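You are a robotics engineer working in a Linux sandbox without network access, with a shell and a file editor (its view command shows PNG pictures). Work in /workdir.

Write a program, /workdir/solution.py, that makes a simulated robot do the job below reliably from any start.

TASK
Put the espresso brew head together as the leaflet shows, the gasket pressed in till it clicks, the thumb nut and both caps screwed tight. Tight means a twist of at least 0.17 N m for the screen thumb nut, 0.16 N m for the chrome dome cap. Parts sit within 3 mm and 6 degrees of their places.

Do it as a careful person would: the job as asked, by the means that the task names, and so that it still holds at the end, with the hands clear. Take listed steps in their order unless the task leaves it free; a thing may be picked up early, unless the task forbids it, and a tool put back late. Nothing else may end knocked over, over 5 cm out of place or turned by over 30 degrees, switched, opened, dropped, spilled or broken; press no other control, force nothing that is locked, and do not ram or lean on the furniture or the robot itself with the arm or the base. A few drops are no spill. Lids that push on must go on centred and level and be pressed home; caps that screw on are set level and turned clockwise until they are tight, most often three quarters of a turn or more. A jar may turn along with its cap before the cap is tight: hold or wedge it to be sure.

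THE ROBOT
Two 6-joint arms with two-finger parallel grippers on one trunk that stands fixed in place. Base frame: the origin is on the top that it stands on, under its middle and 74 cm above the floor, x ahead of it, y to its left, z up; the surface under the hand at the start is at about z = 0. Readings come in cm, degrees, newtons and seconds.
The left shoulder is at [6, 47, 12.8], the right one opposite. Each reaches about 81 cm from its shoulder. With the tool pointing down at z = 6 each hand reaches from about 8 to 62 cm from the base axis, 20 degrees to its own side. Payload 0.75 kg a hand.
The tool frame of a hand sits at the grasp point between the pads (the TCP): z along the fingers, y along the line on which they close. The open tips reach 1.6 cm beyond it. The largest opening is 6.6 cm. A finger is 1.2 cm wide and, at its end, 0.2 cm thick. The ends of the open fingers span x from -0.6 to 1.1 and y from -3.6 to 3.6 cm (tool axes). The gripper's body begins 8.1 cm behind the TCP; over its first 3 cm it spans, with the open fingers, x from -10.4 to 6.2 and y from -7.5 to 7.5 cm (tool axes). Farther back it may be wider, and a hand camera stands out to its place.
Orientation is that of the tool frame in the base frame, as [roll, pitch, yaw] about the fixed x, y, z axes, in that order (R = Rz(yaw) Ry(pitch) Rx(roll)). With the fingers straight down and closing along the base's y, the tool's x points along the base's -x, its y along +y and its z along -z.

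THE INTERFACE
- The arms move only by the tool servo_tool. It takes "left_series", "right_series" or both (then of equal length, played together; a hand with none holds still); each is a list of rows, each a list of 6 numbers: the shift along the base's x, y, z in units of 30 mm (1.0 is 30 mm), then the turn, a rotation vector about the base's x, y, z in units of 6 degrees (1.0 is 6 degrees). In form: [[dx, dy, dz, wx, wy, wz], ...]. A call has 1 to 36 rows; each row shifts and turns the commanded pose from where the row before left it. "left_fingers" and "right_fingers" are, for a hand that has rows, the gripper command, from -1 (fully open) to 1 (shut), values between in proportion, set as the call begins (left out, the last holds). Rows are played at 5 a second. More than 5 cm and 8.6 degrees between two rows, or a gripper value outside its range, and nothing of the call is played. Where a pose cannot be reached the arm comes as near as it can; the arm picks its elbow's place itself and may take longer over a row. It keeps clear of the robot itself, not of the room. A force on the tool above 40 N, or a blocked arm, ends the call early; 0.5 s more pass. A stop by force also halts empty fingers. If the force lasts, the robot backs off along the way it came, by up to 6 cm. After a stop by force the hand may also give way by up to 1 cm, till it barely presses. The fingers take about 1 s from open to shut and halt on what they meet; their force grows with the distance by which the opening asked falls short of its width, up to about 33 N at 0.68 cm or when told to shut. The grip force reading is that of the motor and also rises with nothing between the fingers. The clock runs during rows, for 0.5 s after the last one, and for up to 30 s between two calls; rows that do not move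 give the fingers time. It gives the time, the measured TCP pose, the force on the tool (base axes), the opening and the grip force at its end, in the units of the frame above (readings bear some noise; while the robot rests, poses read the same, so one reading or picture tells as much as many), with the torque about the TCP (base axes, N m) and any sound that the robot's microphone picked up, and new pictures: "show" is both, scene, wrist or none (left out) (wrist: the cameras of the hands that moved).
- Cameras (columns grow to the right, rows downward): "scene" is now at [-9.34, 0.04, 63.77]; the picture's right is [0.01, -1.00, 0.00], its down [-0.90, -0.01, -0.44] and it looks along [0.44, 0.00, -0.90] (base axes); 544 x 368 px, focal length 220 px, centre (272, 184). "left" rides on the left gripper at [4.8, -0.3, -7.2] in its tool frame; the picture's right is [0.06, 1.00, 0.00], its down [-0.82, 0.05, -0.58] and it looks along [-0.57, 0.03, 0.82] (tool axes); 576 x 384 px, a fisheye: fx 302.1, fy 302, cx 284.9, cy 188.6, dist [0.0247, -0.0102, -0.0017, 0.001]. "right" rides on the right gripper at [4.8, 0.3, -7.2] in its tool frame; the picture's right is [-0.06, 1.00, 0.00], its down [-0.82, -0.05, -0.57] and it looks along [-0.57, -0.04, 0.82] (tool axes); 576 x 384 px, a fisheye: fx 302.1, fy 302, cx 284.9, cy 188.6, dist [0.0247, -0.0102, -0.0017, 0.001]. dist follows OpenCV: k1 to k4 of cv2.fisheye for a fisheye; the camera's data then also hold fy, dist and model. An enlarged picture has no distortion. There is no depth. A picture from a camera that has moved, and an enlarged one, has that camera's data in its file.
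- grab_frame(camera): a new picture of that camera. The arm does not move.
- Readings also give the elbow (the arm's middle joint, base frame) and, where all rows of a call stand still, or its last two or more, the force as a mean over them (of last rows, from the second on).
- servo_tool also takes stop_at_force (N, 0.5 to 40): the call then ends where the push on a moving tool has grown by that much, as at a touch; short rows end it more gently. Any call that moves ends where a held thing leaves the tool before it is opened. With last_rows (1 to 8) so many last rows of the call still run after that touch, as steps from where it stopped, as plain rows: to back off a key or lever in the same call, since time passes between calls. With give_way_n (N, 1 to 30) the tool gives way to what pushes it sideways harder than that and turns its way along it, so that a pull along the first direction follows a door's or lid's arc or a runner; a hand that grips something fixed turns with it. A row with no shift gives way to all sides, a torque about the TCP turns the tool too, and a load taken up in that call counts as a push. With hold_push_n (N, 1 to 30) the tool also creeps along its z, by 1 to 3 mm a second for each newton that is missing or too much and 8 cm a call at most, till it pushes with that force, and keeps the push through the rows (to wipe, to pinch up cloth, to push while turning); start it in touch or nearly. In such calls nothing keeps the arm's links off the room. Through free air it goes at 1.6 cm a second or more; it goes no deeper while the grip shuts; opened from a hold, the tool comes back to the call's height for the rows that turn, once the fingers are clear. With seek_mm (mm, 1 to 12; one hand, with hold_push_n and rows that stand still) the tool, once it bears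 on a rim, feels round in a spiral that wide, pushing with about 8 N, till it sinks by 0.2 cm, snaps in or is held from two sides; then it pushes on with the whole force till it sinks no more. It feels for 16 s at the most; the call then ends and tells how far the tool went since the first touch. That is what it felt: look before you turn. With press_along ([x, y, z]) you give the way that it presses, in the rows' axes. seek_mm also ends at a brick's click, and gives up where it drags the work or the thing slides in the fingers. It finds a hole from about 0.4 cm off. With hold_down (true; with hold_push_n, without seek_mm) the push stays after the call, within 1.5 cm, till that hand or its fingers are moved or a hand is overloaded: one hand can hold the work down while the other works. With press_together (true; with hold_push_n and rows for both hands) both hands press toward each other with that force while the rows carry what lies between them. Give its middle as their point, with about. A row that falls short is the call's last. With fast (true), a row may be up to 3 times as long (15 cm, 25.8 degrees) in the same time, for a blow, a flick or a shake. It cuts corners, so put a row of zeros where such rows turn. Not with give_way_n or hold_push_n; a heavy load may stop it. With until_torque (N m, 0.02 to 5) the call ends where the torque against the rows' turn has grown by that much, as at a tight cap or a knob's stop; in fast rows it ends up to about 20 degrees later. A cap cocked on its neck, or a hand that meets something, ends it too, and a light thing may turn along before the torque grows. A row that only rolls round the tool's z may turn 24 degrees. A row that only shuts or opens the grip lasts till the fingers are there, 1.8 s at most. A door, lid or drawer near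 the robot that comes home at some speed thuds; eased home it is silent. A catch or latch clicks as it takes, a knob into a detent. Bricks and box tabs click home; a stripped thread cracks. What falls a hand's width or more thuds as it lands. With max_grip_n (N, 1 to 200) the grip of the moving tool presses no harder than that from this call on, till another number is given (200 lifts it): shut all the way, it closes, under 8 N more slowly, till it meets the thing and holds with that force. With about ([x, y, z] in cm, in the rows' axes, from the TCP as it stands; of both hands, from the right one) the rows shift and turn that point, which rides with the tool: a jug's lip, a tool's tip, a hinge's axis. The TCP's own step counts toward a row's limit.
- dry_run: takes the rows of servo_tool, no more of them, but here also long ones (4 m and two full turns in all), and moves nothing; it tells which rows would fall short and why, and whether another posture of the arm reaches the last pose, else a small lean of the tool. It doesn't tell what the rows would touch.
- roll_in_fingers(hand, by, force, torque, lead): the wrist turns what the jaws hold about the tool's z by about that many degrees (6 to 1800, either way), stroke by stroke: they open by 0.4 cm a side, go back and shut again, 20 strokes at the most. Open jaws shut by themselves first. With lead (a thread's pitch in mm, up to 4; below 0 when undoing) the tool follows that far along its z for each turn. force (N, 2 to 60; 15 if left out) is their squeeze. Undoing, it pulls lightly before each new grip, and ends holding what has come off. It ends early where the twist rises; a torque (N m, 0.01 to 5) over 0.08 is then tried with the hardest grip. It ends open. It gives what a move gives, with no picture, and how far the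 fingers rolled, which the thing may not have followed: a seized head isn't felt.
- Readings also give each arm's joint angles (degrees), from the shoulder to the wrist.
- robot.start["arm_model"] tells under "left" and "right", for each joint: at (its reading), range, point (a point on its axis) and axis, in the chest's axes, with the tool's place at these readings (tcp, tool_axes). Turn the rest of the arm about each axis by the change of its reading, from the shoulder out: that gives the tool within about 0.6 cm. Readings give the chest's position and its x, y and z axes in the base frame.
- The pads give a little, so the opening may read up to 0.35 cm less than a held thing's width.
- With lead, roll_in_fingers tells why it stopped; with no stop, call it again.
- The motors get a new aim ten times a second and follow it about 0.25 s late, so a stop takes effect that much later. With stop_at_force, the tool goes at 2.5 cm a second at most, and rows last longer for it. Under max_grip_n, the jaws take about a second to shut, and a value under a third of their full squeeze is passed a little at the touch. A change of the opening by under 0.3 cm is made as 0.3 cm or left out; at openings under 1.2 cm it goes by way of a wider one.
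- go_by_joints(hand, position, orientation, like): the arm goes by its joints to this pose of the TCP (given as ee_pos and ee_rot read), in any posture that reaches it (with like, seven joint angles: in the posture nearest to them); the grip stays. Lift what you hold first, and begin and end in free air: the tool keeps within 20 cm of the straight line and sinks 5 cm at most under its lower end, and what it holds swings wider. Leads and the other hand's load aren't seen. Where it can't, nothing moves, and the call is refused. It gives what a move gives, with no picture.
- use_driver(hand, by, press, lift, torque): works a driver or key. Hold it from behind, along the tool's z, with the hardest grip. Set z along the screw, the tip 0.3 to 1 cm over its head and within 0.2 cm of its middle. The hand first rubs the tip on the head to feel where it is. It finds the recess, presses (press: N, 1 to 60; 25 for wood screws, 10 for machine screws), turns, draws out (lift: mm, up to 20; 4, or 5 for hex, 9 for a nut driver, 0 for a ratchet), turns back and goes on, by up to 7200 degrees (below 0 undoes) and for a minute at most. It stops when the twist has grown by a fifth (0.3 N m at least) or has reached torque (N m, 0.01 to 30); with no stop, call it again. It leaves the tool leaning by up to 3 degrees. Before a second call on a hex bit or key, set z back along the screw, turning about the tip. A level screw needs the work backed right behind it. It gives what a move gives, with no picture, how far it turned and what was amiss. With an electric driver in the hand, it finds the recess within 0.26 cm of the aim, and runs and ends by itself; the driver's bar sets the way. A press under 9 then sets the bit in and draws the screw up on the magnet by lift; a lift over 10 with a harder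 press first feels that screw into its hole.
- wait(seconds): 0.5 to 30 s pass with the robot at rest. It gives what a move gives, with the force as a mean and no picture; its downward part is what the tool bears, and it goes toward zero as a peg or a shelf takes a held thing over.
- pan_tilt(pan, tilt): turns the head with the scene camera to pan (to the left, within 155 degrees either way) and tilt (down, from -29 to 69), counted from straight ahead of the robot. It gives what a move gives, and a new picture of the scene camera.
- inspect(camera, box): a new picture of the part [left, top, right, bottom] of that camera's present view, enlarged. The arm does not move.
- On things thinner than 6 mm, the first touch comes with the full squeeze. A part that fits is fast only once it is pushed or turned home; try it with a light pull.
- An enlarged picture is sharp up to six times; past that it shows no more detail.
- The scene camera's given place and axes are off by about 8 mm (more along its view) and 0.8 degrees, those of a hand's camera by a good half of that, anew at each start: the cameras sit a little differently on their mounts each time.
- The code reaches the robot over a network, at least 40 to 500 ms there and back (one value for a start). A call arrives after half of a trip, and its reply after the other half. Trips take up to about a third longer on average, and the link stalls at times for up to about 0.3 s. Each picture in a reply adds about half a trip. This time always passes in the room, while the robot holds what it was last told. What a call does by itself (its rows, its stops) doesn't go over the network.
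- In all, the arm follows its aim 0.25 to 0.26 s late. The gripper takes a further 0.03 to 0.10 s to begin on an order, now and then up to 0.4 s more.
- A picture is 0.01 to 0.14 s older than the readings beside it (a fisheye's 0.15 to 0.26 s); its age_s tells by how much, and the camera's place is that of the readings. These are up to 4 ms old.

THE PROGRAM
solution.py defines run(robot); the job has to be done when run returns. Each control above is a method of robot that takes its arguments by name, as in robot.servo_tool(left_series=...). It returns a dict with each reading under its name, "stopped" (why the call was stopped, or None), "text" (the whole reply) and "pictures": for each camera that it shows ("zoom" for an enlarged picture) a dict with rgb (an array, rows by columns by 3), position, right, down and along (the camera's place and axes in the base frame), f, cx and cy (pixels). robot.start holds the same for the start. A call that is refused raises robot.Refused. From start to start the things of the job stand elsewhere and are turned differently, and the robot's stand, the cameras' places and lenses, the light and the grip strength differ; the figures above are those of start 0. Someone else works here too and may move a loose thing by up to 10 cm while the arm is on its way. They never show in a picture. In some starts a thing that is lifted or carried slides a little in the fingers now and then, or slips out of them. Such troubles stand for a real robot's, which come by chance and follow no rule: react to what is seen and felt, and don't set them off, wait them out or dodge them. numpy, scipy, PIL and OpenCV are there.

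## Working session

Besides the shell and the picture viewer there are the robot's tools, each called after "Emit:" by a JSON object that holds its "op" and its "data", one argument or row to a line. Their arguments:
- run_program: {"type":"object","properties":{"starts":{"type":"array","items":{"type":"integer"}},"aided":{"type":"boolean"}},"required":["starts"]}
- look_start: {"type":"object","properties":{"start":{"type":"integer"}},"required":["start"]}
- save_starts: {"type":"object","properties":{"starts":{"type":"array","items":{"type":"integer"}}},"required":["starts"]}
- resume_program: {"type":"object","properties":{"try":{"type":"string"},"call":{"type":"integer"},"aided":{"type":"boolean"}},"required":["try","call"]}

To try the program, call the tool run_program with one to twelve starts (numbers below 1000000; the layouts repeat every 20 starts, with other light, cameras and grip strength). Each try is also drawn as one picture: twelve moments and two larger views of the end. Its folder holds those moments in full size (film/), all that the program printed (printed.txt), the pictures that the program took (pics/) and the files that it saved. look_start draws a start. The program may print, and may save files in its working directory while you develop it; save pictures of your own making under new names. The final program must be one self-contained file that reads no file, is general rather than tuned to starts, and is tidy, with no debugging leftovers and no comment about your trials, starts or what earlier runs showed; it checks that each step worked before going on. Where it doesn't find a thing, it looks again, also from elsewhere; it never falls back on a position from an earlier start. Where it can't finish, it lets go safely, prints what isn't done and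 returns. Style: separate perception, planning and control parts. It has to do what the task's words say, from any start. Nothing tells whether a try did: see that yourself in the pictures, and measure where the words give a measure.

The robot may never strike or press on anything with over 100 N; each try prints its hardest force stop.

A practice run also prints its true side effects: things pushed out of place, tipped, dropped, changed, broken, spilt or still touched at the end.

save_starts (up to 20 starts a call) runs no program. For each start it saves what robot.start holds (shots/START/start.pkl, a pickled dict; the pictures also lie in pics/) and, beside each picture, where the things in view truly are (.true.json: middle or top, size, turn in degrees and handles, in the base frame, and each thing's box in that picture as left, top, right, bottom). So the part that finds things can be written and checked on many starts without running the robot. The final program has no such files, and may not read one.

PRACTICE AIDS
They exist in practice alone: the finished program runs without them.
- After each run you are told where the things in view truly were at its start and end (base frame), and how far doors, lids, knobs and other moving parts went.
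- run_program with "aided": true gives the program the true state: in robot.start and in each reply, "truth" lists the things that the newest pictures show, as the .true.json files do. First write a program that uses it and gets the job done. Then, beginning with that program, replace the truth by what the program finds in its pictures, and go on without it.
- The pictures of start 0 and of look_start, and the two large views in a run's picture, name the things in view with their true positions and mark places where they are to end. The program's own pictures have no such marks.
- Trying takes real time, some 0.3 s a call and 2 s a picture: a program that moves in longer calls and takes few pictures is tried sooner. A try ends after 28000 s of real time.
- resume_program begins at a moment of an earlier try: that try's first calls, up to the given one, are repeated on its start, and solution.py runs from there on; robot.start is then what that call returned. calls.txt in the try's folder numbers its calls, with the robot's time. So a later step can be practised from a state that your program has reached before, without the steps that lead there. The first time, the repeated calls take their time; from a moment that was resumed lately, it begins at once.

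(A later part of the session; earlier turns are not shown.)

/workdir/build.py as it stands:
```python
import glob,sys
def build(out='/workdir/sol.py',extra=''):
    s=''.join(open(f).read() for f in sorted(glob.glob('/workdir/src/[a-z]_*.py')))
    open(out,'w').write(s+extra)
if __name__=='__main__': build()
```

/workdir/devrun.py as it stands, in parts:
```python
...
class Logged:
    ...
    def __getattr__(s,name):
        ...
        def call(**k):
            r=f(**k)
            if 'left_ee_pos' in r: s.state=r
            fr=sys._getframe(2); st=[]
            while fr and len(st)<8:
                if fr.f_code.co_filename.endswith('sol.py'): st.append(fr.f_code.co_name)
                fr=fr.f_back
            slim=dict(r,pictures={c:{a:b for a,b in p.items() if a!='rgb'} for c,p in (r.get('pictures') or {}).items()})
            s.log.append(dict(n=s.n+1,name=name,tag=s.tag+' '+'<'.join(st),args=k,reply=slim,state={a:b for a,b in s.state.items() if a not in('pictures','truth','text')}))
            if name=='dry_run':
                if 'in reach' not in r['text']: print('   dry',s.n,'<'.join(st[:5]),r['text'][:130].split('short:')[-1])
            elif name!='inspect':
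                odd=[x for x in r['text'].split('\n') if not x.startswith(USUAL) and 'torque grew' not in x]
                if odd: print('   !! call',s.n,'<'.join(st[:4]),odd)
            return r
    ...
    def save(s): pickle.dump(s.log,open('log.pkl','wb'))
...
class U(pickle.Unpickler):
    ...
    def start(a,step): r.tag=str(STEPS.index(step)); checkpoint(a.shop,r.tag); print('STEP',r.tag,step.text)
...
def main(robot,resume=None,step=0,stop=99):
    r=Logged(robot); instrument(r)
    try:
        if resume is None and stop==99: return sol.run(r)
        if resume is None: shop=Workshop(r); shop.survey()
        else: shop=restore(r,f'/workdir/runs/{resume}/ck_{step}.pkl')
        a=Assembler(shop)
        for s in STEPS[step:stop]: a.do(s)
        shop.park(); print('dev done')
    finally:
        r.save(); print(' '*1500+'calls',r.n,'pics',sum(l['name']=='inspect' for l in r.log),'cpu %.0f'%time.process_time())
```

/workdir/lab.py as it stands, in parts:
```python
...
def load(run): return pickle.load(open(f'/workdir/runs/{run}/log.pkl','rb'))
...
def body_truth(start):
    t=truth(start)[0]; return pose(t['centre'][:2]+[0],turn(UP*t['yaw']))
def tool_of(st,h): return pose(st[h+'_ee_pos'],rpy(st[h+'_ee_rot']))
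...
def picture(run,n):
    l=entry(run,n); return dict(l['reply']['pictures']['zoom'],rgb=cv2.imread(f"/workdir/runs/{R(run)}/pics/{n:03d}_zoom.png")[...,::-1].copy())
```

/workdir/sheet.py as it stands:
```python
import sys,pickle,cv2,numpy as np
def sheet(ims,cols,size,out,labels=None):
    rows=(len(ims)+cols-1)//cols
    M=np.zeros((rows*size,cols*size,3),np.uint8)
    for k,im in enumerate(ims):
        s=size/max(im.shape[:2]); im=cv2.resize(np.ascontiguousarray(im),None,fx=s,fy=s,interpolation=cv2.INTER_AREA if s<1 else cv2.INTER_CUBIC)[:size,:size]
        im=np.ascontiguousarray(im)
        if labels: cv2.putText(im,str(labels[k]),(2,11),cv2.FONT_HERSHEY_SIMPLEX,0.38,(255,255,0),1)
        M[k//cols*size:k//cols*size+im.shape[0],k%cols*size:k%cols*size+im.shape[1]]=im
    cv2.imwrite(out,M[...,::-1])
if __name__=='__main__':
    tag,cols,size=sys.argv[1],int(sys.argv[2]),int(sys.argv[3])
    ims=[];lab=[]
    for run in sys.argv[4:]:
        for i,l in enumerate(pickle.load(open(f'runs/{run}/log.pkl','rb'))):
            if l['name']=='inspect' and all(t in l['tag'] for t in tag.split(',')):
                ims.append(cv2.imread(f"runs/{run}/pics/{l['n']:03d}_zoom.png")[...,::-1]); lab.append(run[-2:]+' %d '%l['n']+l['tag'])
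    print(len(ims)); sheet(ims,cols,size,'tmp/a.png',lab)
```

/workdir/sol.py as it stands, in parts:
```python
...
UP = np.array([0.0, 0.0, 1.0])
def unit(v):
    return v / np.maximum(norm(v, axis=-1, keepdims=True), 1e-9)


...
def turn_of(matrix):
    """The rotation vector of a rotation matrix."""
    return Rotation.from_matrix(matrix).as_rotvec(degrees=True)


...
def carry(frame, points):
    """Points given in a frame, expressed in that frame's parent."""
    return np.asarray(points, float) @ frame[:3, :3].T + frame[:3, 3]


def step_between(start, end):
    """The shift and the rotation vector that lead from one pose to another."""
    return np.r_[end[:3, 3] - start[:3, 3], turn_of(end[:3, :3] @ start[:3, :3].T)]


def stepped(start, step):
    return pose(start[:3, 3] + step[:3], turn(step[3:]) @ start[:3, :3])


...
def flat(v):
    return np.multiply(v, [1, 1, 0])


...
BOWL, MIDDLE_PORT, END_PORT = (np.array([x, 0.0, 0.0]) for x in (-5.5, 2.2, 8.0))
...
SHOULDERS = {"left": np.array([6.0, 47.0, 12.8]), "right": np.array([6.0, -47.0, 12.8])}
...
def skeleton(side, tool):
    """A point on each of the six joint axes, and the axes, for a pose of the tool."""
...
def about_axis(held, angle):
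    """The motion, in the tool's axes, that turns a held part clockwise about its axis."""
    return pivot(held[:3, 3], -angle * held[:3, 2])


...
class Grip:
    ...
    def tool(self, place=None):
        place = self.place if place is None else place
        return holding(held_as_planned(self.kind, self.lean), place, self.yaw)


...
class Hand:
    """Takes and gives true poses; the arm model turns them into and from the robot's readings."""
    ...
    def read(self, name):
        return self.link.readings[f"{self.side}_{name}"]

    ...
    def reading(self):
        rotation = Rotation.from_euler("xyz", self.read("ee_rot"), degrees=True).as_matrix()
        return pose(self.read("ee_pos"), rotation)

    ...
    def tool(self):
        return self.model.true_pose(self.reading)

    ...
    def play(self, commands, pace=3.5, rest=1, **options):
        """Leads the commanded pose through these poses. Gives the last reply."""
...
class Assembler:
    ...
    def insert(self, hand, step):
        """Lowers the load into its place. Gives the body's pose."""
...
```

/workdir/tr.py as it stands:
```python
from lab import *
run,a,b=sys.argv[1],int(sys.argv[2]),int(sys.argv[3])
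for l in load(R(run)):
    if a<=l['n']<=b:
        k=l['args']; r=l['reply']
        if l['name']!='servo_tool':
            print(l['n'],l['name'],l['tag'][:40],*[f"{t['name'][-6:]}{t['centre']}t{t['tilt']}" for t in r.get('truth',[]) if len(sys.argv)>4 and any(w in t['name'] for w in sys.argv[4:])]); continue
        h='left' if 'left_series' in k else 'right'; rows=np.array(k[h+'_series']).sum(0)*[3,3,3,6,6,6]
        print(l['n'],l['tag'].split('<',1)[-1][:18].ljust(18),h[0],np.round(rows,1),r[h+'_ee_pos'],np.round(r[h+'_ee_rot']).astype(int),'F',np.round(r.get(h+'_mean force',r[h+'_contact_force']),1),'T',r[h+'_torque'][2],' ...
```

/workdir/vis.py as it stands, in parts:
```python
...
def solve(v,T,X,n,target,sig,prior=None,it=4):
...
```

```bash
cd /workdir && sed -i "s#def R(run): return .*#def R(run): return run if 'start' in run else run.replace('_','_start')#" lab.py && python3 tr.py 031_1 311 338 nut
```

```text
311 inspect 3 look<see_on_body<regrip<screw<do<run mb nut[23.8, -6.7, 8.0]t0
312 nudge<settle<regri l [ 0.2 -0.5 -0.4 -0.5 -0.   1.1] [24.3, -5.91, 9.62] [ 179    4 -115] F [-2.4  8.2 -2.7] T -0.04 g 4.2 0.0  
313 nudge<settle<regri l [ 0.1 -0.2 -0.2 -0.4  0.   0.6] [24.37, -6.05, 9.62] [ 180    3 -115] F [0.  1.1 0.6] T -0.03 g 4.2 0.0  
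314 nudge<settle<regri l [ 0.  -0.  -0.2 -0.2  0.1  0.5] [24.43, -6.2, 9.06] [ 180    3 -114] F [ 1.4 -4.1  1.4] T 0.04 g 4.2 0.0  
315 nudge<settle<regri l [-0.   0.1  0.3 -0.1 -0.   0.3] [24.4, -6.07, 8.85] [ 179    3 -114] F [ 1.4 -3.4 -0.2] T 0.03 g 4.2 0.0  
316 nudge<settle<regri l [-0.  -0.   0.5 -0.2 -0.1  0.2] [24.4, -6.01, 9.42] [ 179    4 -114] F [-0.5  1.2 -0.9] T 0.0 g 4.2 0.0  
317 set_gap<regrip<scr l [0. 0. 0. 0. 0. 0.] [24.44, -6.02, 9.31] [ 179    3 -114] F [ 1.2 -4.2  1. ] T 0.02 g 2.32 18.9  
318 relax<stroke<screw l [-0.3  0.8 -1.3  1.9  0.3 -2.6] [24.54, -5.72, 9.17] [ 180    3 -116] F [  5.1 -14.4   7.8] T 0.05 g 2.22 19.6  
319 stroke<screw<do<ru l [  -0.1   -0.    -0.     2.8   15.9 -272.5] [24.08, -5.59, 9.1] [-177    2  -29] F [ 0.1 -4.   3.5] T 0.03 g 2.22 19.2  
320 relax<regrip<screw l [-0.3  0.5  0.5  0.4  0.5 -2.3] [24.07, -5.55, 9.09] [-177    2  -31] F [  7.  -22.    3.6] T 0.02 g 2.22 19.4  
321 set_gap<regrip<scr l [0. 0. 0. 0. 0. 0.] [23.99, -4.84, 8.72] [-176    3  -31] F [ 3.2 -9.1  2.5] T -0.01 g 4.22 0.0  
322 follow<regrip<scre l [  0.    0.1   0.5  -1.6 -18.6 246.5] [22.42, -5.27, 9.22] [ 177    3 -147] F [-0.2 -6.1 -3.6] T -0.14 g 4.3 2.7  
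323 follow<regrip<scre l [ 0.  -0.1  0.1 -0.7 -1.5 27.7] [21.9, -5.67, 9.63] [ 178    3 -120] F [-3.3 -3.4 -5.5] T -0.26 g 4.28 1.6  
324 inspect 3 look<see_on_body<regrip<screw<do<run mb nut[23.8, -5.8, 7.8]t0
325 nudge<settle<regri l [ 2.2  0.3 -0.2 -0.3 -0.3  2.4] [25.73, -4.57, 9.84] [ 179    4 -115] F [-1.6  4.7  0. ] T -0.05 g 4.24 1.0  
326 nudge<settle<regri l [-1.3 -0.6 -0.4 -0.3  0.   0.3] [24.64, -5.0, 9.39] [ 179    4 -114] F [-2.3  7.2 -0.6] T 0.02 g 4.22 0.0  
327 nudge<settle<regri l [-0.3 -0.3 -0.  -0.4 -0.  -0. ] [24.48, -5.41, 9.28] [ 180    3 -114] F [ 1.9 -3.9  0.7] T 0.02 g 4.22 0.0  
328 nudge<settle<regri l [-0.1  0.1  0.1 -0.1  0.1 -0. ] [24.33, -5.33, 9.07] [ 180    4 -114] F [ 1.3 -4.9  1.7] T 0.0 g 4.22 0.1  
329 nudge<settle<regri l [-0.   0.   0.3 -0.3  0.  -0.1] [24.24, -5.29, 8.78] [ 179    4 -114] F [ 2.8 -6.6  0.8] T -0.03 g 4.22 0.2  
330 nudge<settle<regri l [ 0.1 -0.   0.5 -0.3 -0.1 -0.1] [24.2, -5.26, 9.17] [ 179    4 -114] F [-0.2 -0.1 -1.1] T 0.01 g 4.22 0.1  
331 set_gap<regrip<scr l [0. 0. 0. 0. 0. 0.] [24.39, -5.16, 9.0] [ 179    4 -114] F [ 1.4 -3.  -1.1] T -0.03 g 2.24 17.5  
332 relax<stroke<screw l [-0.3  0.8 -1.6  2.7  0.5 -2.4] [24.41, -5.08, 8.99] [ 180    3 -116] F [  5.8 -16.1   4.3] T -0.05 g 2.24 18.0  
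333 stroke<screw<do<ru l [  -0.1   -0.    -0.     3.2   17.8 -272.4] [24.3, -4.98, 8.93] [-176    1  -29] F [  4.1 -12.2   0.6] T 0.05 g 2.2 17.7  
334 relax<regrip<screw l [-0.   0.2  0.6 -0.2 -0.  -1.8] [24.28, -4.96, 8.92] [-176    1  -30] F [  5.7 -17.7  -0.1] T 0.03 g 2.2 17.4  
335 set_gap<regrip<scr l [0. 0. 0. 0. 0. 0.] [24.14, -4.32, 8.71] [-175    3  -30] F [ 3.4 -7.7  1. ] T 0.01 g 4.2 0.1  
336 follow<regrip<scre l [  0.    0.1   0.6  -2.6 -18.1 246.7] [23.95, -4.26, 9.49] [ 177    3 -144] F [-0.7  5.7 -0.9] T -0.01 g 4.2 0.2  
337 follow<regrip<scre l [ 0.  -0.1  0.1 -0.7 -1.5 27.7] [23.95, -4.4, 9.52] [ 179    4 -117] F [-0.8  2.  -0.4] T -0.03 g 4.2 0.1  
338 inspect 3 look<see_on_body<regrip<screw<do<run mb nut[24.1, -2.6, 7.7]t0
```

```bash
cd /workdir && cat > w5.py <<'E'
from lab import *
def jac(side,tool):
    p,a=skeleton(side,tool); return np.r_[np.radians(np.cross(a,tool[:3,3]-p)).T,a.T]
def wrench(r,h): return np.r_[r.get(h+'_mean force',r[h+'_contact_force']),r[h+'_torque']]
def jt(side,tool,w):
    p,a=skeleton(side,tool); return np.cross(a,tool[:3,3]-p)@w[:3]/100+a@w[3:]
if __name__=='__main__':
  for run in sorted(glob.glob('runs/031_*')+glob.glob('runs/029_*')):
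    L=load(run.split('/')[1]); X=[];Y=[]; prev=None
    for l in L:
        if l['name']!='servo_tool': continue
        k=l['args']; r=l['reply']; h='left' if 'left_series' in k else 'right'
        rows=np.array(k[h+'_series']); d=rows.sum(0)*[3,3,3,6,6,6]
        if prev is not None and prev[0]==h and norm(d[:3])<2 and norm(d[3:])<5 and not r['stopped'] and not prev[1]['stopped'] and 'reach' not in r['text'] and h+'_mean force' in r and h+'_mean force' in prev[1] and h+'_fingers' not in k:
            a,b=tool_of(prev[1],h),tool_of(r,h)
            if norm(skeleton(h,a)[0][3]-SHOULDERS[h])<57:
                dq=np.linalg.solve(jac(h,a),d-step_between(a,b))
                X.append(dq);Y.append(-(jt(h,b,wrench(r,h))-jt(h,a,wrench(prev[1],h))))
        prev=h,r
    X=np.array(X);Y=np.array(Y); K=(X*Y).sum(0)/(X*X).sum(0); K2=(Y*Y).sum(0)/(X*Y).sum(0)
    print(run[5:],len(X),'K',np.round(K,3),np.round(K2,2),'res',(Y-X*K).std(0))
E
python3 w5.py
```

```text
029_start11 40 K [0.55 2.84 0.73 0.07 1.   0.15] [ 16.53   7.04   9.   162.77   3.13   0.42] res [0.13 0.62 0.48 0.08 0.26 0.03]
029_start14 113 K [0.52 1.73 1.97 0.35 0.64 0.14] [ 4.6   4.48  6.63  4.72 10.71  0.16] res [0.12 1.39 0.99 0.11 0.71 0.03]
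029_start17 73 K [1.13 2.13 2.21 0.4  0.87 0.1 ] [3.86 3.13 5.42 1.31 5.33 0.15] res [0.21 1.11 0.62 0.13 0.57 0.04]
031_start1 0 K nan nan res nan
031_start10 133 K [0.46 1.8  2.24 0.32 1.03 0.11] [3.75 3.11 3.98 2.16 6.8  0.17] res [0.13 1.04 0.46 0.08 0.63 0.03]
031_start11 105 K [0.71 2.21 1.41 0.47 0.27 0.15] [4.55 5.37 4.94 1.66 2.85 0.17] res [0.14 1.17 0.71 0.08 0.28 0.03]
031_start15 66 K [ 0.49  1.64  2.15 -0.1   0.51  0.14] [ 5.98  4.05  5.   -5.84 10.21  0.19] res [0.14 1.21 0.59 0.07 0.53 0.03]
031_start17 91 K [0.76 3.04 2.79 0.2  1.15 0.11] [2.81 4.01 6.37 3.84 3.11 0.15] res [0.15 1.08 0.87 0.1  0.4  0.04]
031_start18 6 K [-4.92  1.57  0.99  0.75  0.49 -0.26] [-17.66   9.99   8.73   6.82   4.45  -1.81] res [0.18 0.59 0.53 0.09 0.39 0.02]
031_start19 6 K [0.72 2.75 1.77 0.61 2.32 0.19] [22.38  4.11  4.37  1.05  2.99  0.22] res [0.15 0.55 0.26 0.03 0.16 0.02]
031_start4 46 K [0.84 2.06 1.07 0.51 0.72 0.11] [2.35 3.13 8.01 0.94 4.21 0.15] res [0.18 1.23 1.   0.1  0.71 0.04]
031_start5 7 K [ 1.25 12.12 -1.58  0.44  1.79  0.41] [  3.62  22.36 -35.21   0.76   2.53   1.11] res [0.11 0.75 0.96 0.07 0.17 0.03]
031_start9 78 K [ 0.83  1.13  1.91  0.14 -0.19  0.13] [  2.2    3.49   5.68   2.28 -42.36   0.18] res [0.15 1.07 0.64 0.07 0.6  0.03]/workdir/w5.py:20: RuntimeWarning: invalid value encountered in scalar divide
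  X=np.array(X);Y=np.array(Y); K=(X*Y).sum(0)/(X*X).sum(0); K2=(Y*Y).sum(0)/(X*Y).sum(0)
numpy/_core/_methods.py:222: RuntimeWarning: Degrees of freedom <= 0 for slice
  ret = _var(a, axis=axis, dtype=dtype, out=out, ddof=ddof,
numpy/_core/_methods.py:180: RuntimeWarning: invalid value encountered in divide
  arrmean = um.true_divide(arrmean, div, out=arrmean,
numpy/_core/_methods.py:214: RuntimeWarning: invalid value encountered in scalar divide
  ret = ret.dtype.type(ret / rcount)
```

```bash
cd /workdir && cat > w6.py <<'E'
from w5 import *
def ik(side,tool,goal):
    q=np.zeros(6); t=tool
    for k in range(8):
        d=np.linalg.solve(jac(side,t),step_between(t,goal)); d=d*min(1,4/np.abs(d).max()); q+=d
        t=stepped(t,jac(side,t)@d)
    return q
def states(run):
    L=load(run); cmd={}; exact={}
    for h in SHOULDERS: exact[h]=False
    first=L[0]
    import pickle
    st=pickle.load(open(f'shots/{int(run.split("start")[1])}/start.pkl','rb'))
    for h in SHOULDERS: cmd[h]=tool_of(st,h)
    for l in L:
        if l['name']!='servo_tool': continue
        k=l['args']; r=l['reply']; h='left' if 'left_series' in k else 'right'
        for row in k[h+'_series']: cmd[h]=stepped(cmd[h],np.array(row)*[3,3,3,6,6,6])
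        if r['stopped'] or 'out of reach' in r['text']: cmd[h]=tool_of(r,h); exact[h]=bool(r['stopped']); continue
        yield l,h,cmd[h],tool_of(r,h),exact[h]
if __name__=='__main__':
  for run in sorted(glob.glob('runs/031_*')+glob.glob('runs/029_*')):
    D={}
    for l,h,c,t,ex in states(run.split('/')[1]):
        if any(w in l['tag'] for w in('travel','settle','approach')) and norm(skeleton(h,t)[0][3]-SHOULDERS[h])<58:
            D.setdefault((h,ex),[]).append(np.r_[ik(h,t,c),step_between(t,c)[:3]])
    for k,v in D.items():
        if len(v)>15: print(run[5:].ljust(12),k[0][0],int(k[1]),'%3d'%len(v),'mean',np.round(np.mean(v,0),1),'sd',np.round(np.std(v,0),1))
E
python3 w6.py
```

```text
029_start11  l 0  52 mean [-0.6 -0.   0.3  1.1 -0.7 -0.5 -0.  -0.1 -0.1] sd [0.2 0.9 0.7 0.3 0.8 0.5 0.1 0.1 0.6]
029_start11  r 0  22 mean [ 0.4 -0.2  0.3 -0.9 -0.9  0.4 -0.   0.1 -0.1] sd [0.3 0.7 0.9 0.6 0.7 1.  0.1 0.2 0.3]
029_start14  l 0  92 mean [-0.2 -0.4  0.2  0.3 -0.8 -0.2  0.  -0.2  0.3] sd [0.6 1.1 0.7 1.2 0.6 0.9 0.1 0.2 0.8]
029_start14  r 0  65 mean [ 0.7 -0.1  0.6 -0.8 -1.   0.9 -0.1  0.2 -0.1] sd [0.4 1.6 1.8 0.4 1.6 0.7 0.1 0.2 0.6]
029_start14  r 1  34 mean [ 0.2 -1.8  2.6 -0.5 -2.7  1.7 -0.1 -0.1  0.3] sd [0.6 1.3 0.9 1.1 0.9 0.7 0.2 0.1 0.8]
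029_start17  l 0  23 mean [-0.6  0.1  0.7  1.  -1.1 -0.8 -0.1 -0.  -0.4] sd [0.2 0.9 0.5 0.3 0.5 0.6 0.1 0.1 0.4]
029_start17  r 0  56 mean [ 0.2 -0.2  0.3 -0.5 -0.6  0.3 -0.   0.  -0.1] sd [0.6 0.7 0.9 0.8 0.9 0.9 0.1 0.1 0.5]
029_start17  l 1  66 mean [ 0.1 -0.8  1.1  0.2 -1.4  0.4  0.1  0.   0.1] sd [0.2 1.3 1.2 0.8 1.4 0.6 0.2 0.2 0.5]
031_start1   l 0  31 mean [-0.7 -0.   0.8  1.2 -1.3 -1.  -0.  -0.1 -0.3] sd [0.2 1.1 0.7 0.3 0.6 0.8 0.1 0.2 0.6]
031_start10  l 0 107 mean [-0.4 -0.1  0.5  0.7 -0.8 -0.6 -0.  -0.  -0.1] sd [0.5 1.1 0.8 0.8 0.6 0.7 0.1 0.2 0.6]
031_start10  r 0  66 mean [ 0.5 -0.6  1.4 -0.7 -1.8  0.5 -0.1  0.1 -0.2] sd [0.2 1.7 1.6 0.6 1.7 0.6 0.2 0.1 0.6]
031_start11  l 0  81 mean [-0.3 -0.3  0.   0.5 -0.5 -0.3 -0.  -0.2  0.3] sd [0.6 1.  0.6 1.1 0.7 0.8 0.1 0.2 0.8]
031_start11  r 0  66 mean [ 0.4 -0.6  1.2 -0.6 -1.7  0.5 -0.1  0.1  0. ] sd [0.2 1.3 1.1 0.7 1.4 0.4 0.1 0.2 0.7]
031_start15  l 0  67 mean [ 0.  -0.8  0.6 -0.1 -0.8  0.2  0.1 -0.   0.4] sd [0.7 1.4 1.1 1.1 1.  1.  0.2 0.2 0.8]
031_start15  r 0  23 mean [ 0.4 -0.9  0.6 -0.9 -0.7  0.3 -0.1  0.   0.4] sd [0.3 0.4 0.7 0.2 0.6 0.3 0.1 0.2 0.7]
031_start17  l 0  68 mean [-0.2 -0.2  0.1  0.2 -0.8 -0.2  0.  -0.2  0.1] sd [0.7 1.  0.6 1.2 0.4 1.2 0.2 0.2 0.7]
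031_start17  r 0  62 mean [ 0.4 -0.5  1.  -0.7 -1.4  0.6  0.1  0.1  0.1] sd [0.4 1.9 1.7 0.7 1.6 0.7 0.2 0.2 0.8]
031_start18  l 0  29 mean [-0.8 -0.   0.3  0.8 -0.5 -1.  -0.1  0.   0.1] sd [0.6 1.  0.5 0.3 0.6 1.  0.1 0.2 0.7]
031_start19  l 0  33 mean [-0.6  0.1  0.3  1.  -0.7 -0.8  0.  -0.1 -0.1] sd [0.5 0.8 0.8 0.5 0.8 0.9 0.1 0.1 0.6]
031_start19  r 0  17 mean [ 0.4 -1.2  1.8 -0.8 -1.7  0.3 -0.1 -0.1 -0.1] sd [0.3 0.6 0.7 0.5 0.8 0.4 0.1 0.1 0.5]
031_start19  l 1  25 mean [ 0.3 -0.2  0.6 -0.2 -0.4  0.2 -0.1  0.1 -0.2] sd [0.5 0.6 0.3 0.4 0.5 0.5 0.1 0.1 0.2]
031_start4   l 0  28 mean [-0.6  0.1  0.5  1.2 -0.8 -0.8 -0.1  0.  -0.3] sd [0.4 1.1 0.8 0.4 0.9 0.8 0.2 0.2 0.6]
031_start4   r 0  49 mean [ 0.1 -0.9  0.5 -0.2 -1.2 -0.2  0.1  0.2  0.4] sd [0.3 0.9 0.5 0.4 0.8 0.4 0.2 0.2 0.6]
031_start4   r 1  17 mean [-0.4 -2.1  2.2  0.4 -2.4  0.6 -0.  -0.1  0.5] sd [0.6 0.8 1.4 0.5 1.7 1.1 0.2 0.1 0.4]
031_start5   l 0  38 mean [-0.4  0.2  0.   1.  -0.5 -0.7  0.1 -0.  -0.1] sd [0.2 0.9 0.8 0.3 0.7 0.5 0.2 0.2 0.5]
031_start9   l 0  68 mean [-0.3 -0.5  0.9  0.5 -1.4 -0.4  0.1 -0.1  0. ] sd [0.7 1.2 0.8 1.2 0.7 0.9 0.2 0.2 0.7]
031_start9   r 0 107 mean [ 0.5 -0.3  0.3 -1.1 -0.4  0.8 -0.  -0.   0.1] sd [0.1 1.1 0.8 0.2 0.5 0.4 0.2 0.3 0.6]
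```

```bash
cd /workdir && cat > w7.py <<'E'
from w6 import *
D=[]
for run in sorted(glob.glob('runs/031_*')+glob.glob('runs/029_*')):
    for l,h,c,t,ex in states(run.split('/')[1]):
        if any(w in l['tag'] for w in('travel','settle','approach','follow<regrip')):
            w=skeleton(h,t)[0][3]-SHOULDERS[h]; u=unit(flat(w)); v=np.cross(UP,u); s=step_between(t,c)
            F=wrench(l['reply'],h)
            wl=carry(c,-20*UP)-carry(t,-20*UP)
            D.append([norm(w),w[2],s[:3]@u,s[:3]@v,s[2],s[3:]@v,wl@unit(w),F[:3]@u,F[2],'travel' in l['tag'],ex])
D=np.array(D); print('span n | lag radial, tang, z, pitch, wrist-span | F radial, Fz')
for lo,hi in zip([20,30,40,45,50,53,55,56,57,58,59,59.5],[30,40,45,50,53,55,56,57,58,59,59.5,61]):
    m=(D[:,0]>=lo)&(D[:,0]<hi); print(lo,m.sum(),D[m][:,2:9].mean(0),D[m][:,2:9].std(0))
E
python3 w7.py
```

```text
span n | lag radial, tang, z, pitch, wrist-span | F radial, Fz
20 102 [ 0.07 -0.02 -0.53  0.31 -0.1   0.14  1.31] [0.18 0.13 0.23 0.51 0.25 0.74 1.15]
30 205 [ 0.03 -0.01 -0.51  0.02 -0.1   0.46  1.2 ] [0.12 0.11 0.36 0.63 0.24 0.73 1.17]
40 211 [-0.02  0.   -0.4   0.11 -0.17  0.91  1.15] [0.23 0.13 0.33 0.59 0.32 1.38 1.05]
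45 305 [ 0.07  0.05  0.16 -1.15 -0.24  0.98 -0.21] [0.25 0.16 0.56 1.07 0.36 2.64 1.51]
50 214 [ 0.15 -0.01  0.5  -1.7  -0.21  0.83 -0.4 ] [0.25 0.21 0.61 0.91 0.32 3.5  1.54]
53 340 [ 0.1   0.05  0.54 -1.56 -0.24  2.03 -0.12] [0.18 0.19 0.59 1.17 0.37 3.69 1.15]
55 113 [ 0.06  0.1   0.24 -1.68 -0.4   0.32 -0.95] [0.2  0.19 0.56 1.12 0.27 4.36 1.84]
56 89 [ 0.05  0.01  0.48 -1.38 -0.25  0.06 -1.25] [0.18 0.13 0.67 1.3  0.27 5.02 1.89]
57 99 [-0.1   0.05  0.51 -0.99 -0.17  1.58  0.12] [0.33 0.14 0.63 0.81 0.24 5.18 2.16]
58 112 [ 0.09  0.03  0.65 -1.23 -0.11  1.27 -0.36] [0.27 0.3  0.66 0.86 0.24 5.55 1.8 ]
59 65 [ 0.2  -0.01  0.32 -0.68  0.06 -1.05 -0.27] [0.22 0.19 0.48 0.7  0.15 5.09 1.43]
59.5 82 [ 0.33  0.02  0.44 -1.28  0.05 -2.16 -0.8 ] [0.28 0.14 0.5  0.69 0.25 6.02 1.51]
```

```bash
cd /workdir && cat > w8.py <<'E'
from lab import *
for s in range(20):
    b=body_truth(s); out=[]
    for site,z in((BOWL,9.4),(MIDDLE_PORT,10.0),(END_PORT,10.0)):
        p=carry(b,site+UP*(z+20)); out.append('%.1f/%.1f'%tuple(norm(p-SHOULDERS[h]) for h in SHOULDERS))
    print(s,*out)
E
python3 w8.py
```

```text
0 42.7/62.6 48.8/55.4 53.6/49.9
1 59.2/46.9 64.5/47.8 68.7/49.2
2 57.6/55.6 60.6/48.7 63.3/43.5
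3 54.5/48.3 54.0/53.4 54.1/57.6
4 59.6/50.2 66.6/44.3 71.9/40.0
5 57.1/66.8 62.9/60.9 67.4/56.6
6 63.1/54.5 62.0/49.0 61.6/45.2
7 67.8/47.6 61.0/53.2 55.9/57.6
8 74.2/44.7 67.9/50.4 63.2/54.9
9 53.0/55.8 56.5/59.6 59.6/62.8
10 45.9/60.3 52.0/53.2 56.7/47.7
11 52.9/52.0 56.2/54.8 59.0/57.5
12 53.1/49.6 49.8/56.4 47.9/61.5
13 71.3/43.4 69.7/38.8 68.9/35.9
14 52.5/53.0 57.6/53.9 61.7/55.1
15 53.2/53.5 57.7/46.7 61.4/41.6
16 64.9/47.2 59.4/54.3 55.5/59.7
17 46.8/57.4 52.7/56.3 57.2/56.1
18 57.4/62.0 50.3/66.1 45.0/69.4
19 57.2/53.5 50.2/58.9 44.8/63.2
```

```bash
cd /workdir && python3 - <<'E'
def sub(f,a,b,n=1):
    s=open(f).read(); assert s.count(a)>=1,(f,a); open(f,'w').write(s.replace(a,b))
D='devrun.py'
sub(D,"""            slim=dict(""","""            if name=='inspect':
                os.makedirs('own',exist_ok=True); cv2.imwrite('own/%03d.png'%(s.n+1),r['pictures']['zoom']['rgb'][...,::-1],[cv2.IMWRITE_PNG_COMPRESSION,1])
            slim=dict(""")
sub(D,"""    finally:
        r.save();""","""    except Exception:
        print('CRASH',traceback.format_exc())
    finally:
        r.save();""")
sub(D,"print(' '*1500+'calls'","print(' '*1500+'\\n'+'calls'")
sub('sheet.py',"""pics/{l['n']:03d}_zoom.png""","""own/{l['n']:03d}.png""")
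sub('lab.py',"""pics/{n:03d}_zoom.png""","""own/{n:03d}.png""")
E
cat > x1.py <<'E'
import devrun,sol
from sol import *
def main(robot):
    def stroke(self,held,angle,torque):
        start,first=self.command,self.reading
        count=int(np.ceil(angle/7.9))
        k=stroke.k=getattr(stroke,'k',-1)+1
        opt=[dict(give_way_n=2,hold_push_n=6),dict(give_way_n=2),dict(hold_push_n=6)][k%3]
        reply=self.play([start@about_axis(held,angle*k/count) for k in range(1,count+1)],until_torque=torque,**opt)
        print('   OPT',opt,'dt',reply['time_s'],'shift',step_between(first,self.reading)[:3])
        turned=-np.dot(turn_of(first[:3,:3].T@self.reading[:3,:3]),held[:3,2])
        return (turned+45)%360-45,bool(reply['stopped'])
    Hand.stroke=stroke
    Hand.relax=lambda self,down=0:None
    devrun.main(robot,'031_start1',3,4)
E
cat > solution.py <<'E'
import sys; sys.path.insert(0,'/workdir')
import x1
def run(robot): x1.main(robot)
E
grep CK runs/031_start1/printed.txt
```

```text
== CK 0 call 56 t 98.1 cpu 11
== CK 1 call 94 t 160.2 cpu 16
== CK 2 call 127 t 210.8 cpu 22
== CK 3 call 180 t 298.0 cpu 29
```

Emit:
{"op": "resume_program", "data": {
  "try": "031_start1",
  "call": 180,
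  "aided": true
}}

```text
start 1: the program ran to its end; ended at 710 s after 195 calls; force stops 0; side effects: none; picture: runs/032_start1/film.png
truly, at the start (base frame, cm): brew head body middle [28.9, -9.1, 4.1], turned -23.0 degrees; brass diffuser middle [12.6, 12.3, 0.8], turned 28.0 degrees; shower screen middle [43.8, 7.7, 0.6], turned 149.0 degrees; brass valve pin middle [10.8, -33.9, 2.0], turned 17.0 degrees; valve spring middle [42.9, -23.8, 1.2], turned 167.0 degrees; blue jet filter middle [6.4, -11.6, 2.0], turned -175.0 degrees; group gasket middle [28.5, 30.6, 0.8], turned 39.0 degrees; screen thumb nut middle [29.9, 17.2, 0.7], turned -101.0 degrees; chrome dome cap middle [16.8, -25.2, 1.7], turned 174.0 degrees; chrome dome cap middle [27.9, -24.3, 1.7], turned -143.0 degrees; leaflet middle [59.9, -18.3, 13.3], turned -95.0 degrees
truly, at the end (base frame, cm): brew head body middle [28.9, -8.9, 4.1], turned -24.0 degrees; brass diffuser middle [23.8, -6.7, 6.0], turned 52.0 degrees; shower screen middle [23.8, -6.6, 6.4], turned -83.0 degrees; brass valve pin middle [10.8, -33.9, 2.0], turned 17.0 degrees; valve spring middle [42.9, -23.8, 1.2], turned 167.0 degrees; blue jet filter middle [6.4, -11.6, 2.0], turned -175.0 degrees; group gasket middle [23.8, -6.6, 6.0], turned 37.0 degrees; screen thumb nut middle [23.8, -6.6, 7.7], turned -115.0 degrees; chrome dome cap middle [16.8, -25.2, 1.7], turned 174.0 degrees; chrome dome cap middle [27.9, -24.3, 1.7], turned -143.0 degrees
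t [-0.07 -0.01 -0.19]
  330 stroke 272/273 False twist 0.01 F [-0.8, 4.4, 3.4] gap 2.2
  334 onbody 0.75 [-0.04  0.06 -0.07] at 7.00 tilt 0.9 T[23.8, -6.6] z[7.0, 8.4] tilt0
   OPT {'give_way_n': 2, 'hold_push_n': 6} dt 645.9 shift [-0.13 -0.26 -0.64]
  338 stroke 192/273 True twist -0.10 F [1.5, -5.7, 5.3] gap 2.2
  341 onbody 0.75 [ 0.07  0.01 -0.11] at 7.00 tilt 1.2 T[23.8, -6.6] z[7.0, 8.4] tilt0
  358 tighten False target 0.32 [0.08, 0.04, -0.07, 0.08, 0.12, 0.1, 0.15, 0.22, 0.15] gap 2.18
   OPT {'give_way_n': 2} dt 682.8 shift [-0.09 -0.07 -0.01]
  359 stroke 12/266 True twist -0.12 F [1.1, -3.0, 1.3] gap 2.18
  362 onbody 0.73 [ 0.08  0.07 -0.11] at 7.00 tilt 1.1 T[23.8, -6.6] z[7.0, 8.4] tilt0
  369 tighten True target 0.32 [0.11, 0.27] gap 2.2
  372 body [0.89 0.82] [99, 1079] [29.2  -9.17 -0.05] yaw -24.9 tilt 0.5 T[28.9, -8.9] z[0.0, 8.1] tilt0 yaw-24.0
  373 onbody 0.79 [ 0.03 -0.   -0.07] at 7.00 tilt 0.4 T[23.8, -6.6] z[7.0, 8.4] tilt0
dev done
                                                                                                                                                                                                                                                                                                                                                                                                                                                                                                                                                                                                                                                                                                                                                                                                                                                                                                                                                                                                                                                                                                                                                                                                                                                                                                                                                                                                                                                                                  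                                                                          
calls 375 pics 22 cpu 11
```

```bash
cd /workdir && cut -c1-260 runs/032_start1/printed.txt | sed -n '10,75p' | grep -v "^  *$"; python3 tr.py 032_1 337 370 nut
```

```text
   OPT {'give_way_n': 2, 'hold_push_n': 6} dt 344.4 shift [ 0.01 -0.03 -0.07]
  210 stroke 97/98 False twist 0.05 F [-4.3, 6.4, 7.7] gap 2.3
  213 onbody 0.76 [ 0.01  0.1  -0.11] at 7.57 tilt 0.5 T[23.9, -6.9] z[7.6, 9.0] tilt0
   OPT {'give_way_n': 2} dt 363.5 shift [ 0.05  0.08 -0.04]
  217 stroke 174/175 False twist 0.03 F [-2.5, 5.6, -2.3] gap 2.32
  220 onbody 0.76 [-0.02 -0.   -0.12] at 7.52 tilt 0.7 T[23.9, -6.9] z[7.5, 8.9] tilt0
   OPT {'hold_push_n': 6} dt 386.8 shift [ 0.03  0.   -0.26]
  227 stroke 174/175 False twist 0.04 F [-1.0, 2.3, 10.5] gap 2.32
  230 onbody 0.80 [-0.02  0.12 -0.11] at 7.48 tilt 0.4 T[23.9, -6.9] z[7.5, 8.9] tilt0
   !! call 232 play<nudge<settle<regrip ['stopped in row 3 (left hand): the held thing left the tool; the commanded pose is now the measured one']
   OPT {'give_way_n': 2, 'hold_push_n': 6} dt 410.9 shift [-0.15 -0.02 -0.23]
  238 stroke 116/189 True twist -0.05 F [2.0, -5.1, 5.7] gap 2.2
  241 onbody 0.69 [ 0.11  0.03 -0.14] at 7.44 tilt 0.3 T[23.9, -6.8] z[7.4, 8.8] tilt0
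  256 tighten False target 0.32 [0.06, 0.04, 0.03, 0.03, 0.06, 0.01, 0.03, 0.03, 0.04] gap 2.24
   OPT {'give_way_n': 2} dt 444.4 shift [-0.01  0.01 -0.02]
  257 stroke 27/28 False twist 0.05 F [1.7, -7.5, 0.3] gap 2.24
  260 onbody 0.71 [-0.17  0.17 -0.29] at 7.44 tilt 0.2 T[23.9, -6.8] z[7.4, 8.8] tilt0
   OPT {'hold_push_n': 6} dt 468.2 shift [-0.42 -0.2  -0.5 ]
  268 stroke 272/273 False twist 0.05 F [-3.2, 9.4, 6.4] gap 2.24
  272 onbody 0.74 [ 0.3   0.03 -0.07] at 7.36 tilt 0.6 T[23.9, -6.8] z[7.4, 8.8] tilt0
   !! call 275 play<nudge<settle<regrip ['stopped in row 3 (left hand): the held thing left the tool; the commanded pose is now the measured one']
   OPT {'give_way_n': 2, 'hold_push_n': 6} dt 494.6 shift [ 0.1  -0.34 -0.27]
  280 stroke 104/105 False twist 0.03 F [-0.9, 3.7, 6.2] gap 2.22
  283 onbody 0.78 [-0.14  0.15 -0.1 ] at 7.33 tilt 0.7 T[23.9, -6.8] z[7.4, 8.8] tilt0
   OPT {'give_way_n': 2} dt 513.2 shift [ 0.02 -0.06  0.01]
  289 stroke 188/189 False twist 0.07 F [-0.9, 2.1, -0.4] gap 2.2
  292 onbody 0.75 [-0.17 -0.   -0.1 ] at 7.28 tilt 0.1 T[23.9, -6.8] z[7.3, 8.7] tilt0
   OPT {'hold_push_n': 6} dt 536.1 shift [-0.1  -0.03 -0.5 ]
  298 stroke 181/182 False twist 0.02 F [-2.7, 8.4, 7.2] gap 2.2
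  301 onbody 0.77 [-0.04  0.11 -0.05] at 7.23 tilt 0.4 T[23.9, -6.8] z[7.3, 8.7] tilt0
   !! call 306 play<nudge<settle<regrip ['stopped in row 2 (left hand): the held thing left the tool; the commanded pose is now the measured one']
   OPT {'give_way_n': 2, 'hold_push_n': 6} dt 565.3 shift [-0.45 -0.32 -0.38]
  309 stroke 273/273 False twist 0.00 F [1.7, -6.3, 9.8] gap 2.24
  313 onbody 0.76 [ 0.04  0.29 -0.04] at 7.15 tilt 0.5 T[23.8, -6.7] z[7.2, 8.6] tilt0
   OPT {'give_way_n': 2} dt 593.5 shift [-0.04 -0.04  0.01]
  319 stroke 272/273 False twist 0.05 F [3.2, -7.5, 3.3] gap 2.32
  323 onbody 0.73 [-0.07 -0.   -0.06] at 7.08 tilt 1.0 T[23.8, -6.6] z[7.1, 8.5] tilt0
   !! call 324 play<nudge<settle<regrip ['stopped in row 2 (left hand): the held thing left the tool; the commanded pose is now the measured one']
   OPT {'hold_push_n': 6} dt 621.9 shift [-0.07 -0.01 -0.19]
  330 stroke 272/273 False twist 0.01 F [-0.8, 4.4, 3.4] gap 2.2
  334 onbody 0.75 [-0.04  0.06 -0.07] at 7.00 tilt 0.9 T[23.8, -6.6] z[7.0, 8.4] tilt0
   OPT {'give_way_n': 2, 'hold_push_n': 6} dt 645.9 shift [-0.13 -0.26 -0.64]
  338 stroke 192/273 True twist -0.10 F [1.5, -5.7, 5.3] gap 2.2
  341 onbody 0.75 [ 0.07  0.01 -0.11] at 7.00 tilt 1.2 T[23.8, -6.6] z[7.0, 8.4] tilt0
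  358 tighten False target 0.32 [0.08, 0.04, -0.07, 0.08, 0.12, 0.1, 0.15, 0.22, 0.15] gap 2.18
   OPT {'give_way_n': 2} dt 682.8 shift [-0.09 -0.07 -0.01]
  359 stroke 12/266 True twist -0.12 F [1.1, -3.0, 1.3] gap 2.18
  362 onbody 0.73 [ 0.08  0.07 -0.11] at 7.00 tilt 1.1 T[23.8, -6.6] z[7.0, 8.4] tilt0
  369 tighten True target 0.32 [0.11, 0.27] gap 2.2
  372 body [0.89 0.82] [99, 1079] [29.2  -9.17 -0.05] yaw -24.9 tilt 0.5 T[28.9, -8.9] z[0.0, 8.1] tilt0 yaw-24.0
  373 onbody 0.79 [ 0.03 -0.   -0.07] at 7.00 tilt 0.4 T[23.8, -6.6] z[7.0, 8.4] tilt0
dev done
calls 375 pics 22 cpu 11
337 set_gap<regrip<scr l [0. 0. 0. 0. 0. 0.] [24.46, -5.93, 9.27] [ 180    3 -114] F [-1.4  5.1 -0.5] T 0.0 g 2.3 19.5  
338 screw<do           l [  -0.1   -0.    -0.     4.7   12.8 -272.7] [24.33, -6.19, 8.63] [-178   -4   54] F [ 1.5 -5.7  5.3] T -0.1 g 2.2 18.8 stopped in row 27 (left hand): 
339 set_gap<regrip<scr l [0. 0. 0. 0. 0. 0.] [24.15, -6.31, 8.66] [-178   -4   54] F [ 1.2 -4.7  3.1] T 0.0 g 4.2 0.0  
340 follow<regrip<scre l [  0.1   0.1   0.9  -4.1 -11.9 191.9] [24.26, -6.12, 9.35] [ 178    5 -113] F [ 0.4 -1.8  0. ] T -0.03 g 4.2 0.0  
341 inspect 3 look<see_on_body<regrip<screw<do mb nut[23.8, -6.6, 7.7]t0
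342 nudge<settle<regri l [ 0.1  0.1 -0.2 -1.2 -0.5 -0.2] [24.27, -6.03, 8.72] [ 178    5 -113] F [ 3.  -8.4  2.1] T 0.01 g 4.2 0.1  
343 nudge<settle<regri l [ 0.2 -0.   0.4 -0.9 -0.4 -0.3] [24.48, -6.1, 8.74] [ 179    4 -113] F [  4.3 -10.6   0.3] T 0.03 g 4.2 0.1  
344 nudge<settle<regri l [-0.   0.   0.4 -0.5 -0.2 -0.3] [24.55, -6.05, 9.14] [ 179    4 -114] F [ 3.  -9.9  1.5] T -0.02 g 4.2 0.0  
345 nudge<settle<regri l [-0.1 -0.   0.  -0.4 -0.2 -0.1] [24.54, -6.02, 9.09] [ 179    4 -114] F [  2.2 -10.    1.2] T 0.02 g 4.2 0.1  
346 nudge<settle<regri l [-0.1 -0.1  0.  -0.3 -0.2 -0.1] [24.6, -6.05, 9.17] [ 180    3 -114] F [ 3.5 -9.   0.4] T 0.0 g 4.2 0.1  
347 nudge<settle<regri l [-0.1 -0.  -0.  -0.   0.  -0.1] [24.6, -6.03, 9.15] [ 180    3 -114] F [ 3.  -9.9  1.1] T 0.01 g 4.2 0.0  
348 set_gap<regrip<scr l [0. 0. 0. 0. 0. 0.] [24.45, -5.95, 9.18] [ 180    3 -114] F [ 1.4 -3.  -1.2] T -0.03 g 2.26 32.8  
349 tighten<screw<do   l [ 0.  -0.   0.   0.1 -0.  -3. ] [24.44, -5.97, 9.17] [ 179    3 -116] F [ 2.6 -7.2  0.8] T 0.08 g 2.26 32.6  
350 tighten<screw<do   l [ 0.  -0.   0.   0.1 -0.  -3. ] [24.4, -6.03, 9.16] [ 179    3 -119] F [ 2.5 -7.8  0.9] T 0.04 g 2.24 33.0  
351 tighten<screw<do   l [ 0.  -0.   0.   0.1 -0.  -3. ] [24.43, -6.0, 9.18] [ 179    3 -122] F [-0.4  1.5 -1.6] T -0.07 g 2.22 32.9  
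352 tighten<screw<do   l [ 0.  -0.   0.   0.1 -0.  -3. ] [24.44, -5.99, 9.19] [ 179    3 -125] F [ 0.6 -1.9 -0.8] T 0.08 g 2.2 33.4  
353 tighten<screw<do   l [ 0.  -0.   0.   0.1 -0.  -3. ] [24.44, -5.99, 9.19] [ 179    3 -128] F [ 1.4 -5.4 -0.6] T 0.12 g 2.2 33.1  
354 tighten<screw<do   l [ 0.  -0.   0.   0.1 -0.  -3. ] [24.44, -6.0, 9.19] [ 179    3 -130] F [ 1.5 -5.2  0. ] T 0.1 g 2.2 33.1  
355 tighten<screw<do   l [ 0.  -0.   0.   0.1 -0.  -3. ] [24.44, -6.01, 9.19] [ 179    3 -133] F [ 1.8 -5.3  0.1] T 0.15 g 2.18 33.5  
356 tighten<screw<do   l [ 0.  -0.   0.   0.1 -0.  -3. ] [24.44, -6.02, 9.2] [ 179    3 -136] F [ 0.8 -4.1 -0.7] T 0.22 g 2.18 33.0  
357 tighten<screw<do   l [ 0.  -0.   0.   0.1 -0.  -3. ] [24.44, -6.03, 9.2] [ 179    3 -139] F [ 1.5 -5.  -0.1] T 0.15 g 2.18 33.2  
358 tighten<screw<do   l [ 0.  -0.   0.   0.1 -0.  -3. ] [24.43, -6.04, 9.2] [ 179    3 -142] F [ 1.4 -5.7 -0.1] T 0.22 g 2.18 33.4  
359 screw<do           l [  -0.1    0.    -0.    10.7   -3.4 -265.8] [24.34, -6.11, 9.19] [ 178    3 -155] F [ 1.1 -3.   1.3] T -0.12 g 2.18 33.1 stopped in row 3 (left hand):  
360 set_gap<regrip<scr l [0. 0. 0. 0. 0. 0.] [24.32, -6.1, 9.02] [ 178    3 -154] F [ 1.4 -4.9  1.3] T -0.01 g 4.18 0.0  
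361 follow<regrip<scre l [ 0.   0.   0.4 -0.9 -1.2 40.7] [24.43, -6.05, 9.97] [-180    4 -113] F [-2.3  7.5 -1.3] T 0.04 g 4.18 0.2  
362 inspect 3 look<see_on_body<regrip<screw<do mb nut[23.8, -6.6, 7.7]t0
363 nudge<settle<regri l [ 0.  -0.  -0.7 -0.2  0.4 -0.4] [24.32, -6.13, 8.94] [ 180    3 -113] F [ 2.  -4.6  2. ] T -0.01 g 4.18 0.0  
364 nudge<settle<regri l [ 0.1  0.1  0.2 -0.2  0.2 -0.4] [24.4, -6.08, 8.78] [ 180    4 -113] F [ 0.9 -5.7  0.7] T 0.02 g 4.18 0.1  
365 nudge<settle<regri l [ 0.   0.   0.3 -0.2  0.2 -0.3] [24.37, -6.04, 9.04] [ 180    3 -114] F [-2.   4.4 -1.5] T 0.01 g 4.18 0.0  
366 set_gap<regrip<scr l [0. 0. 0. 0. 0. 0.] [24.42, -6.01, 9.21] [ 180    3 -114] F [-2.   5.5 -0.5] T -0.02 g 2.2 33.0  
367 tighten<screw<do   l [ 0.  -0.  -0.   0.   0.1 -3. ] [24.41, -6.04, 9.21] [ 179    3 -116] F [-1.1  1.4  1.5] T 0.11 g 2.18 32.8  
368 tighten<screw<do   l [ 0.  -0.  -0.   0.   0.1 -3. ] [24.41, -6.04, 9.21] [ 179    3 -118] F [-0.9  0.8 -0.2] T 0.27 g 2.18 32.8  
369 tighten<screw<do   l [ 0.  -0.  -0.   0.   0.1 -3. ] [24.41, -6.08, 9.2] [ 179    3 -120] F [-1.9  1.8  0.1] T 0.39 g 2.2 33.4  
370 set_gap<let_go<do  l [0. 0. 0. 0. 0. 0.] [24.47, -6.07, 9.19] [ 179    3 -123] F [ 0.1 -1.8 -0.1] T 0.03 g 4.2 0.0  
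```

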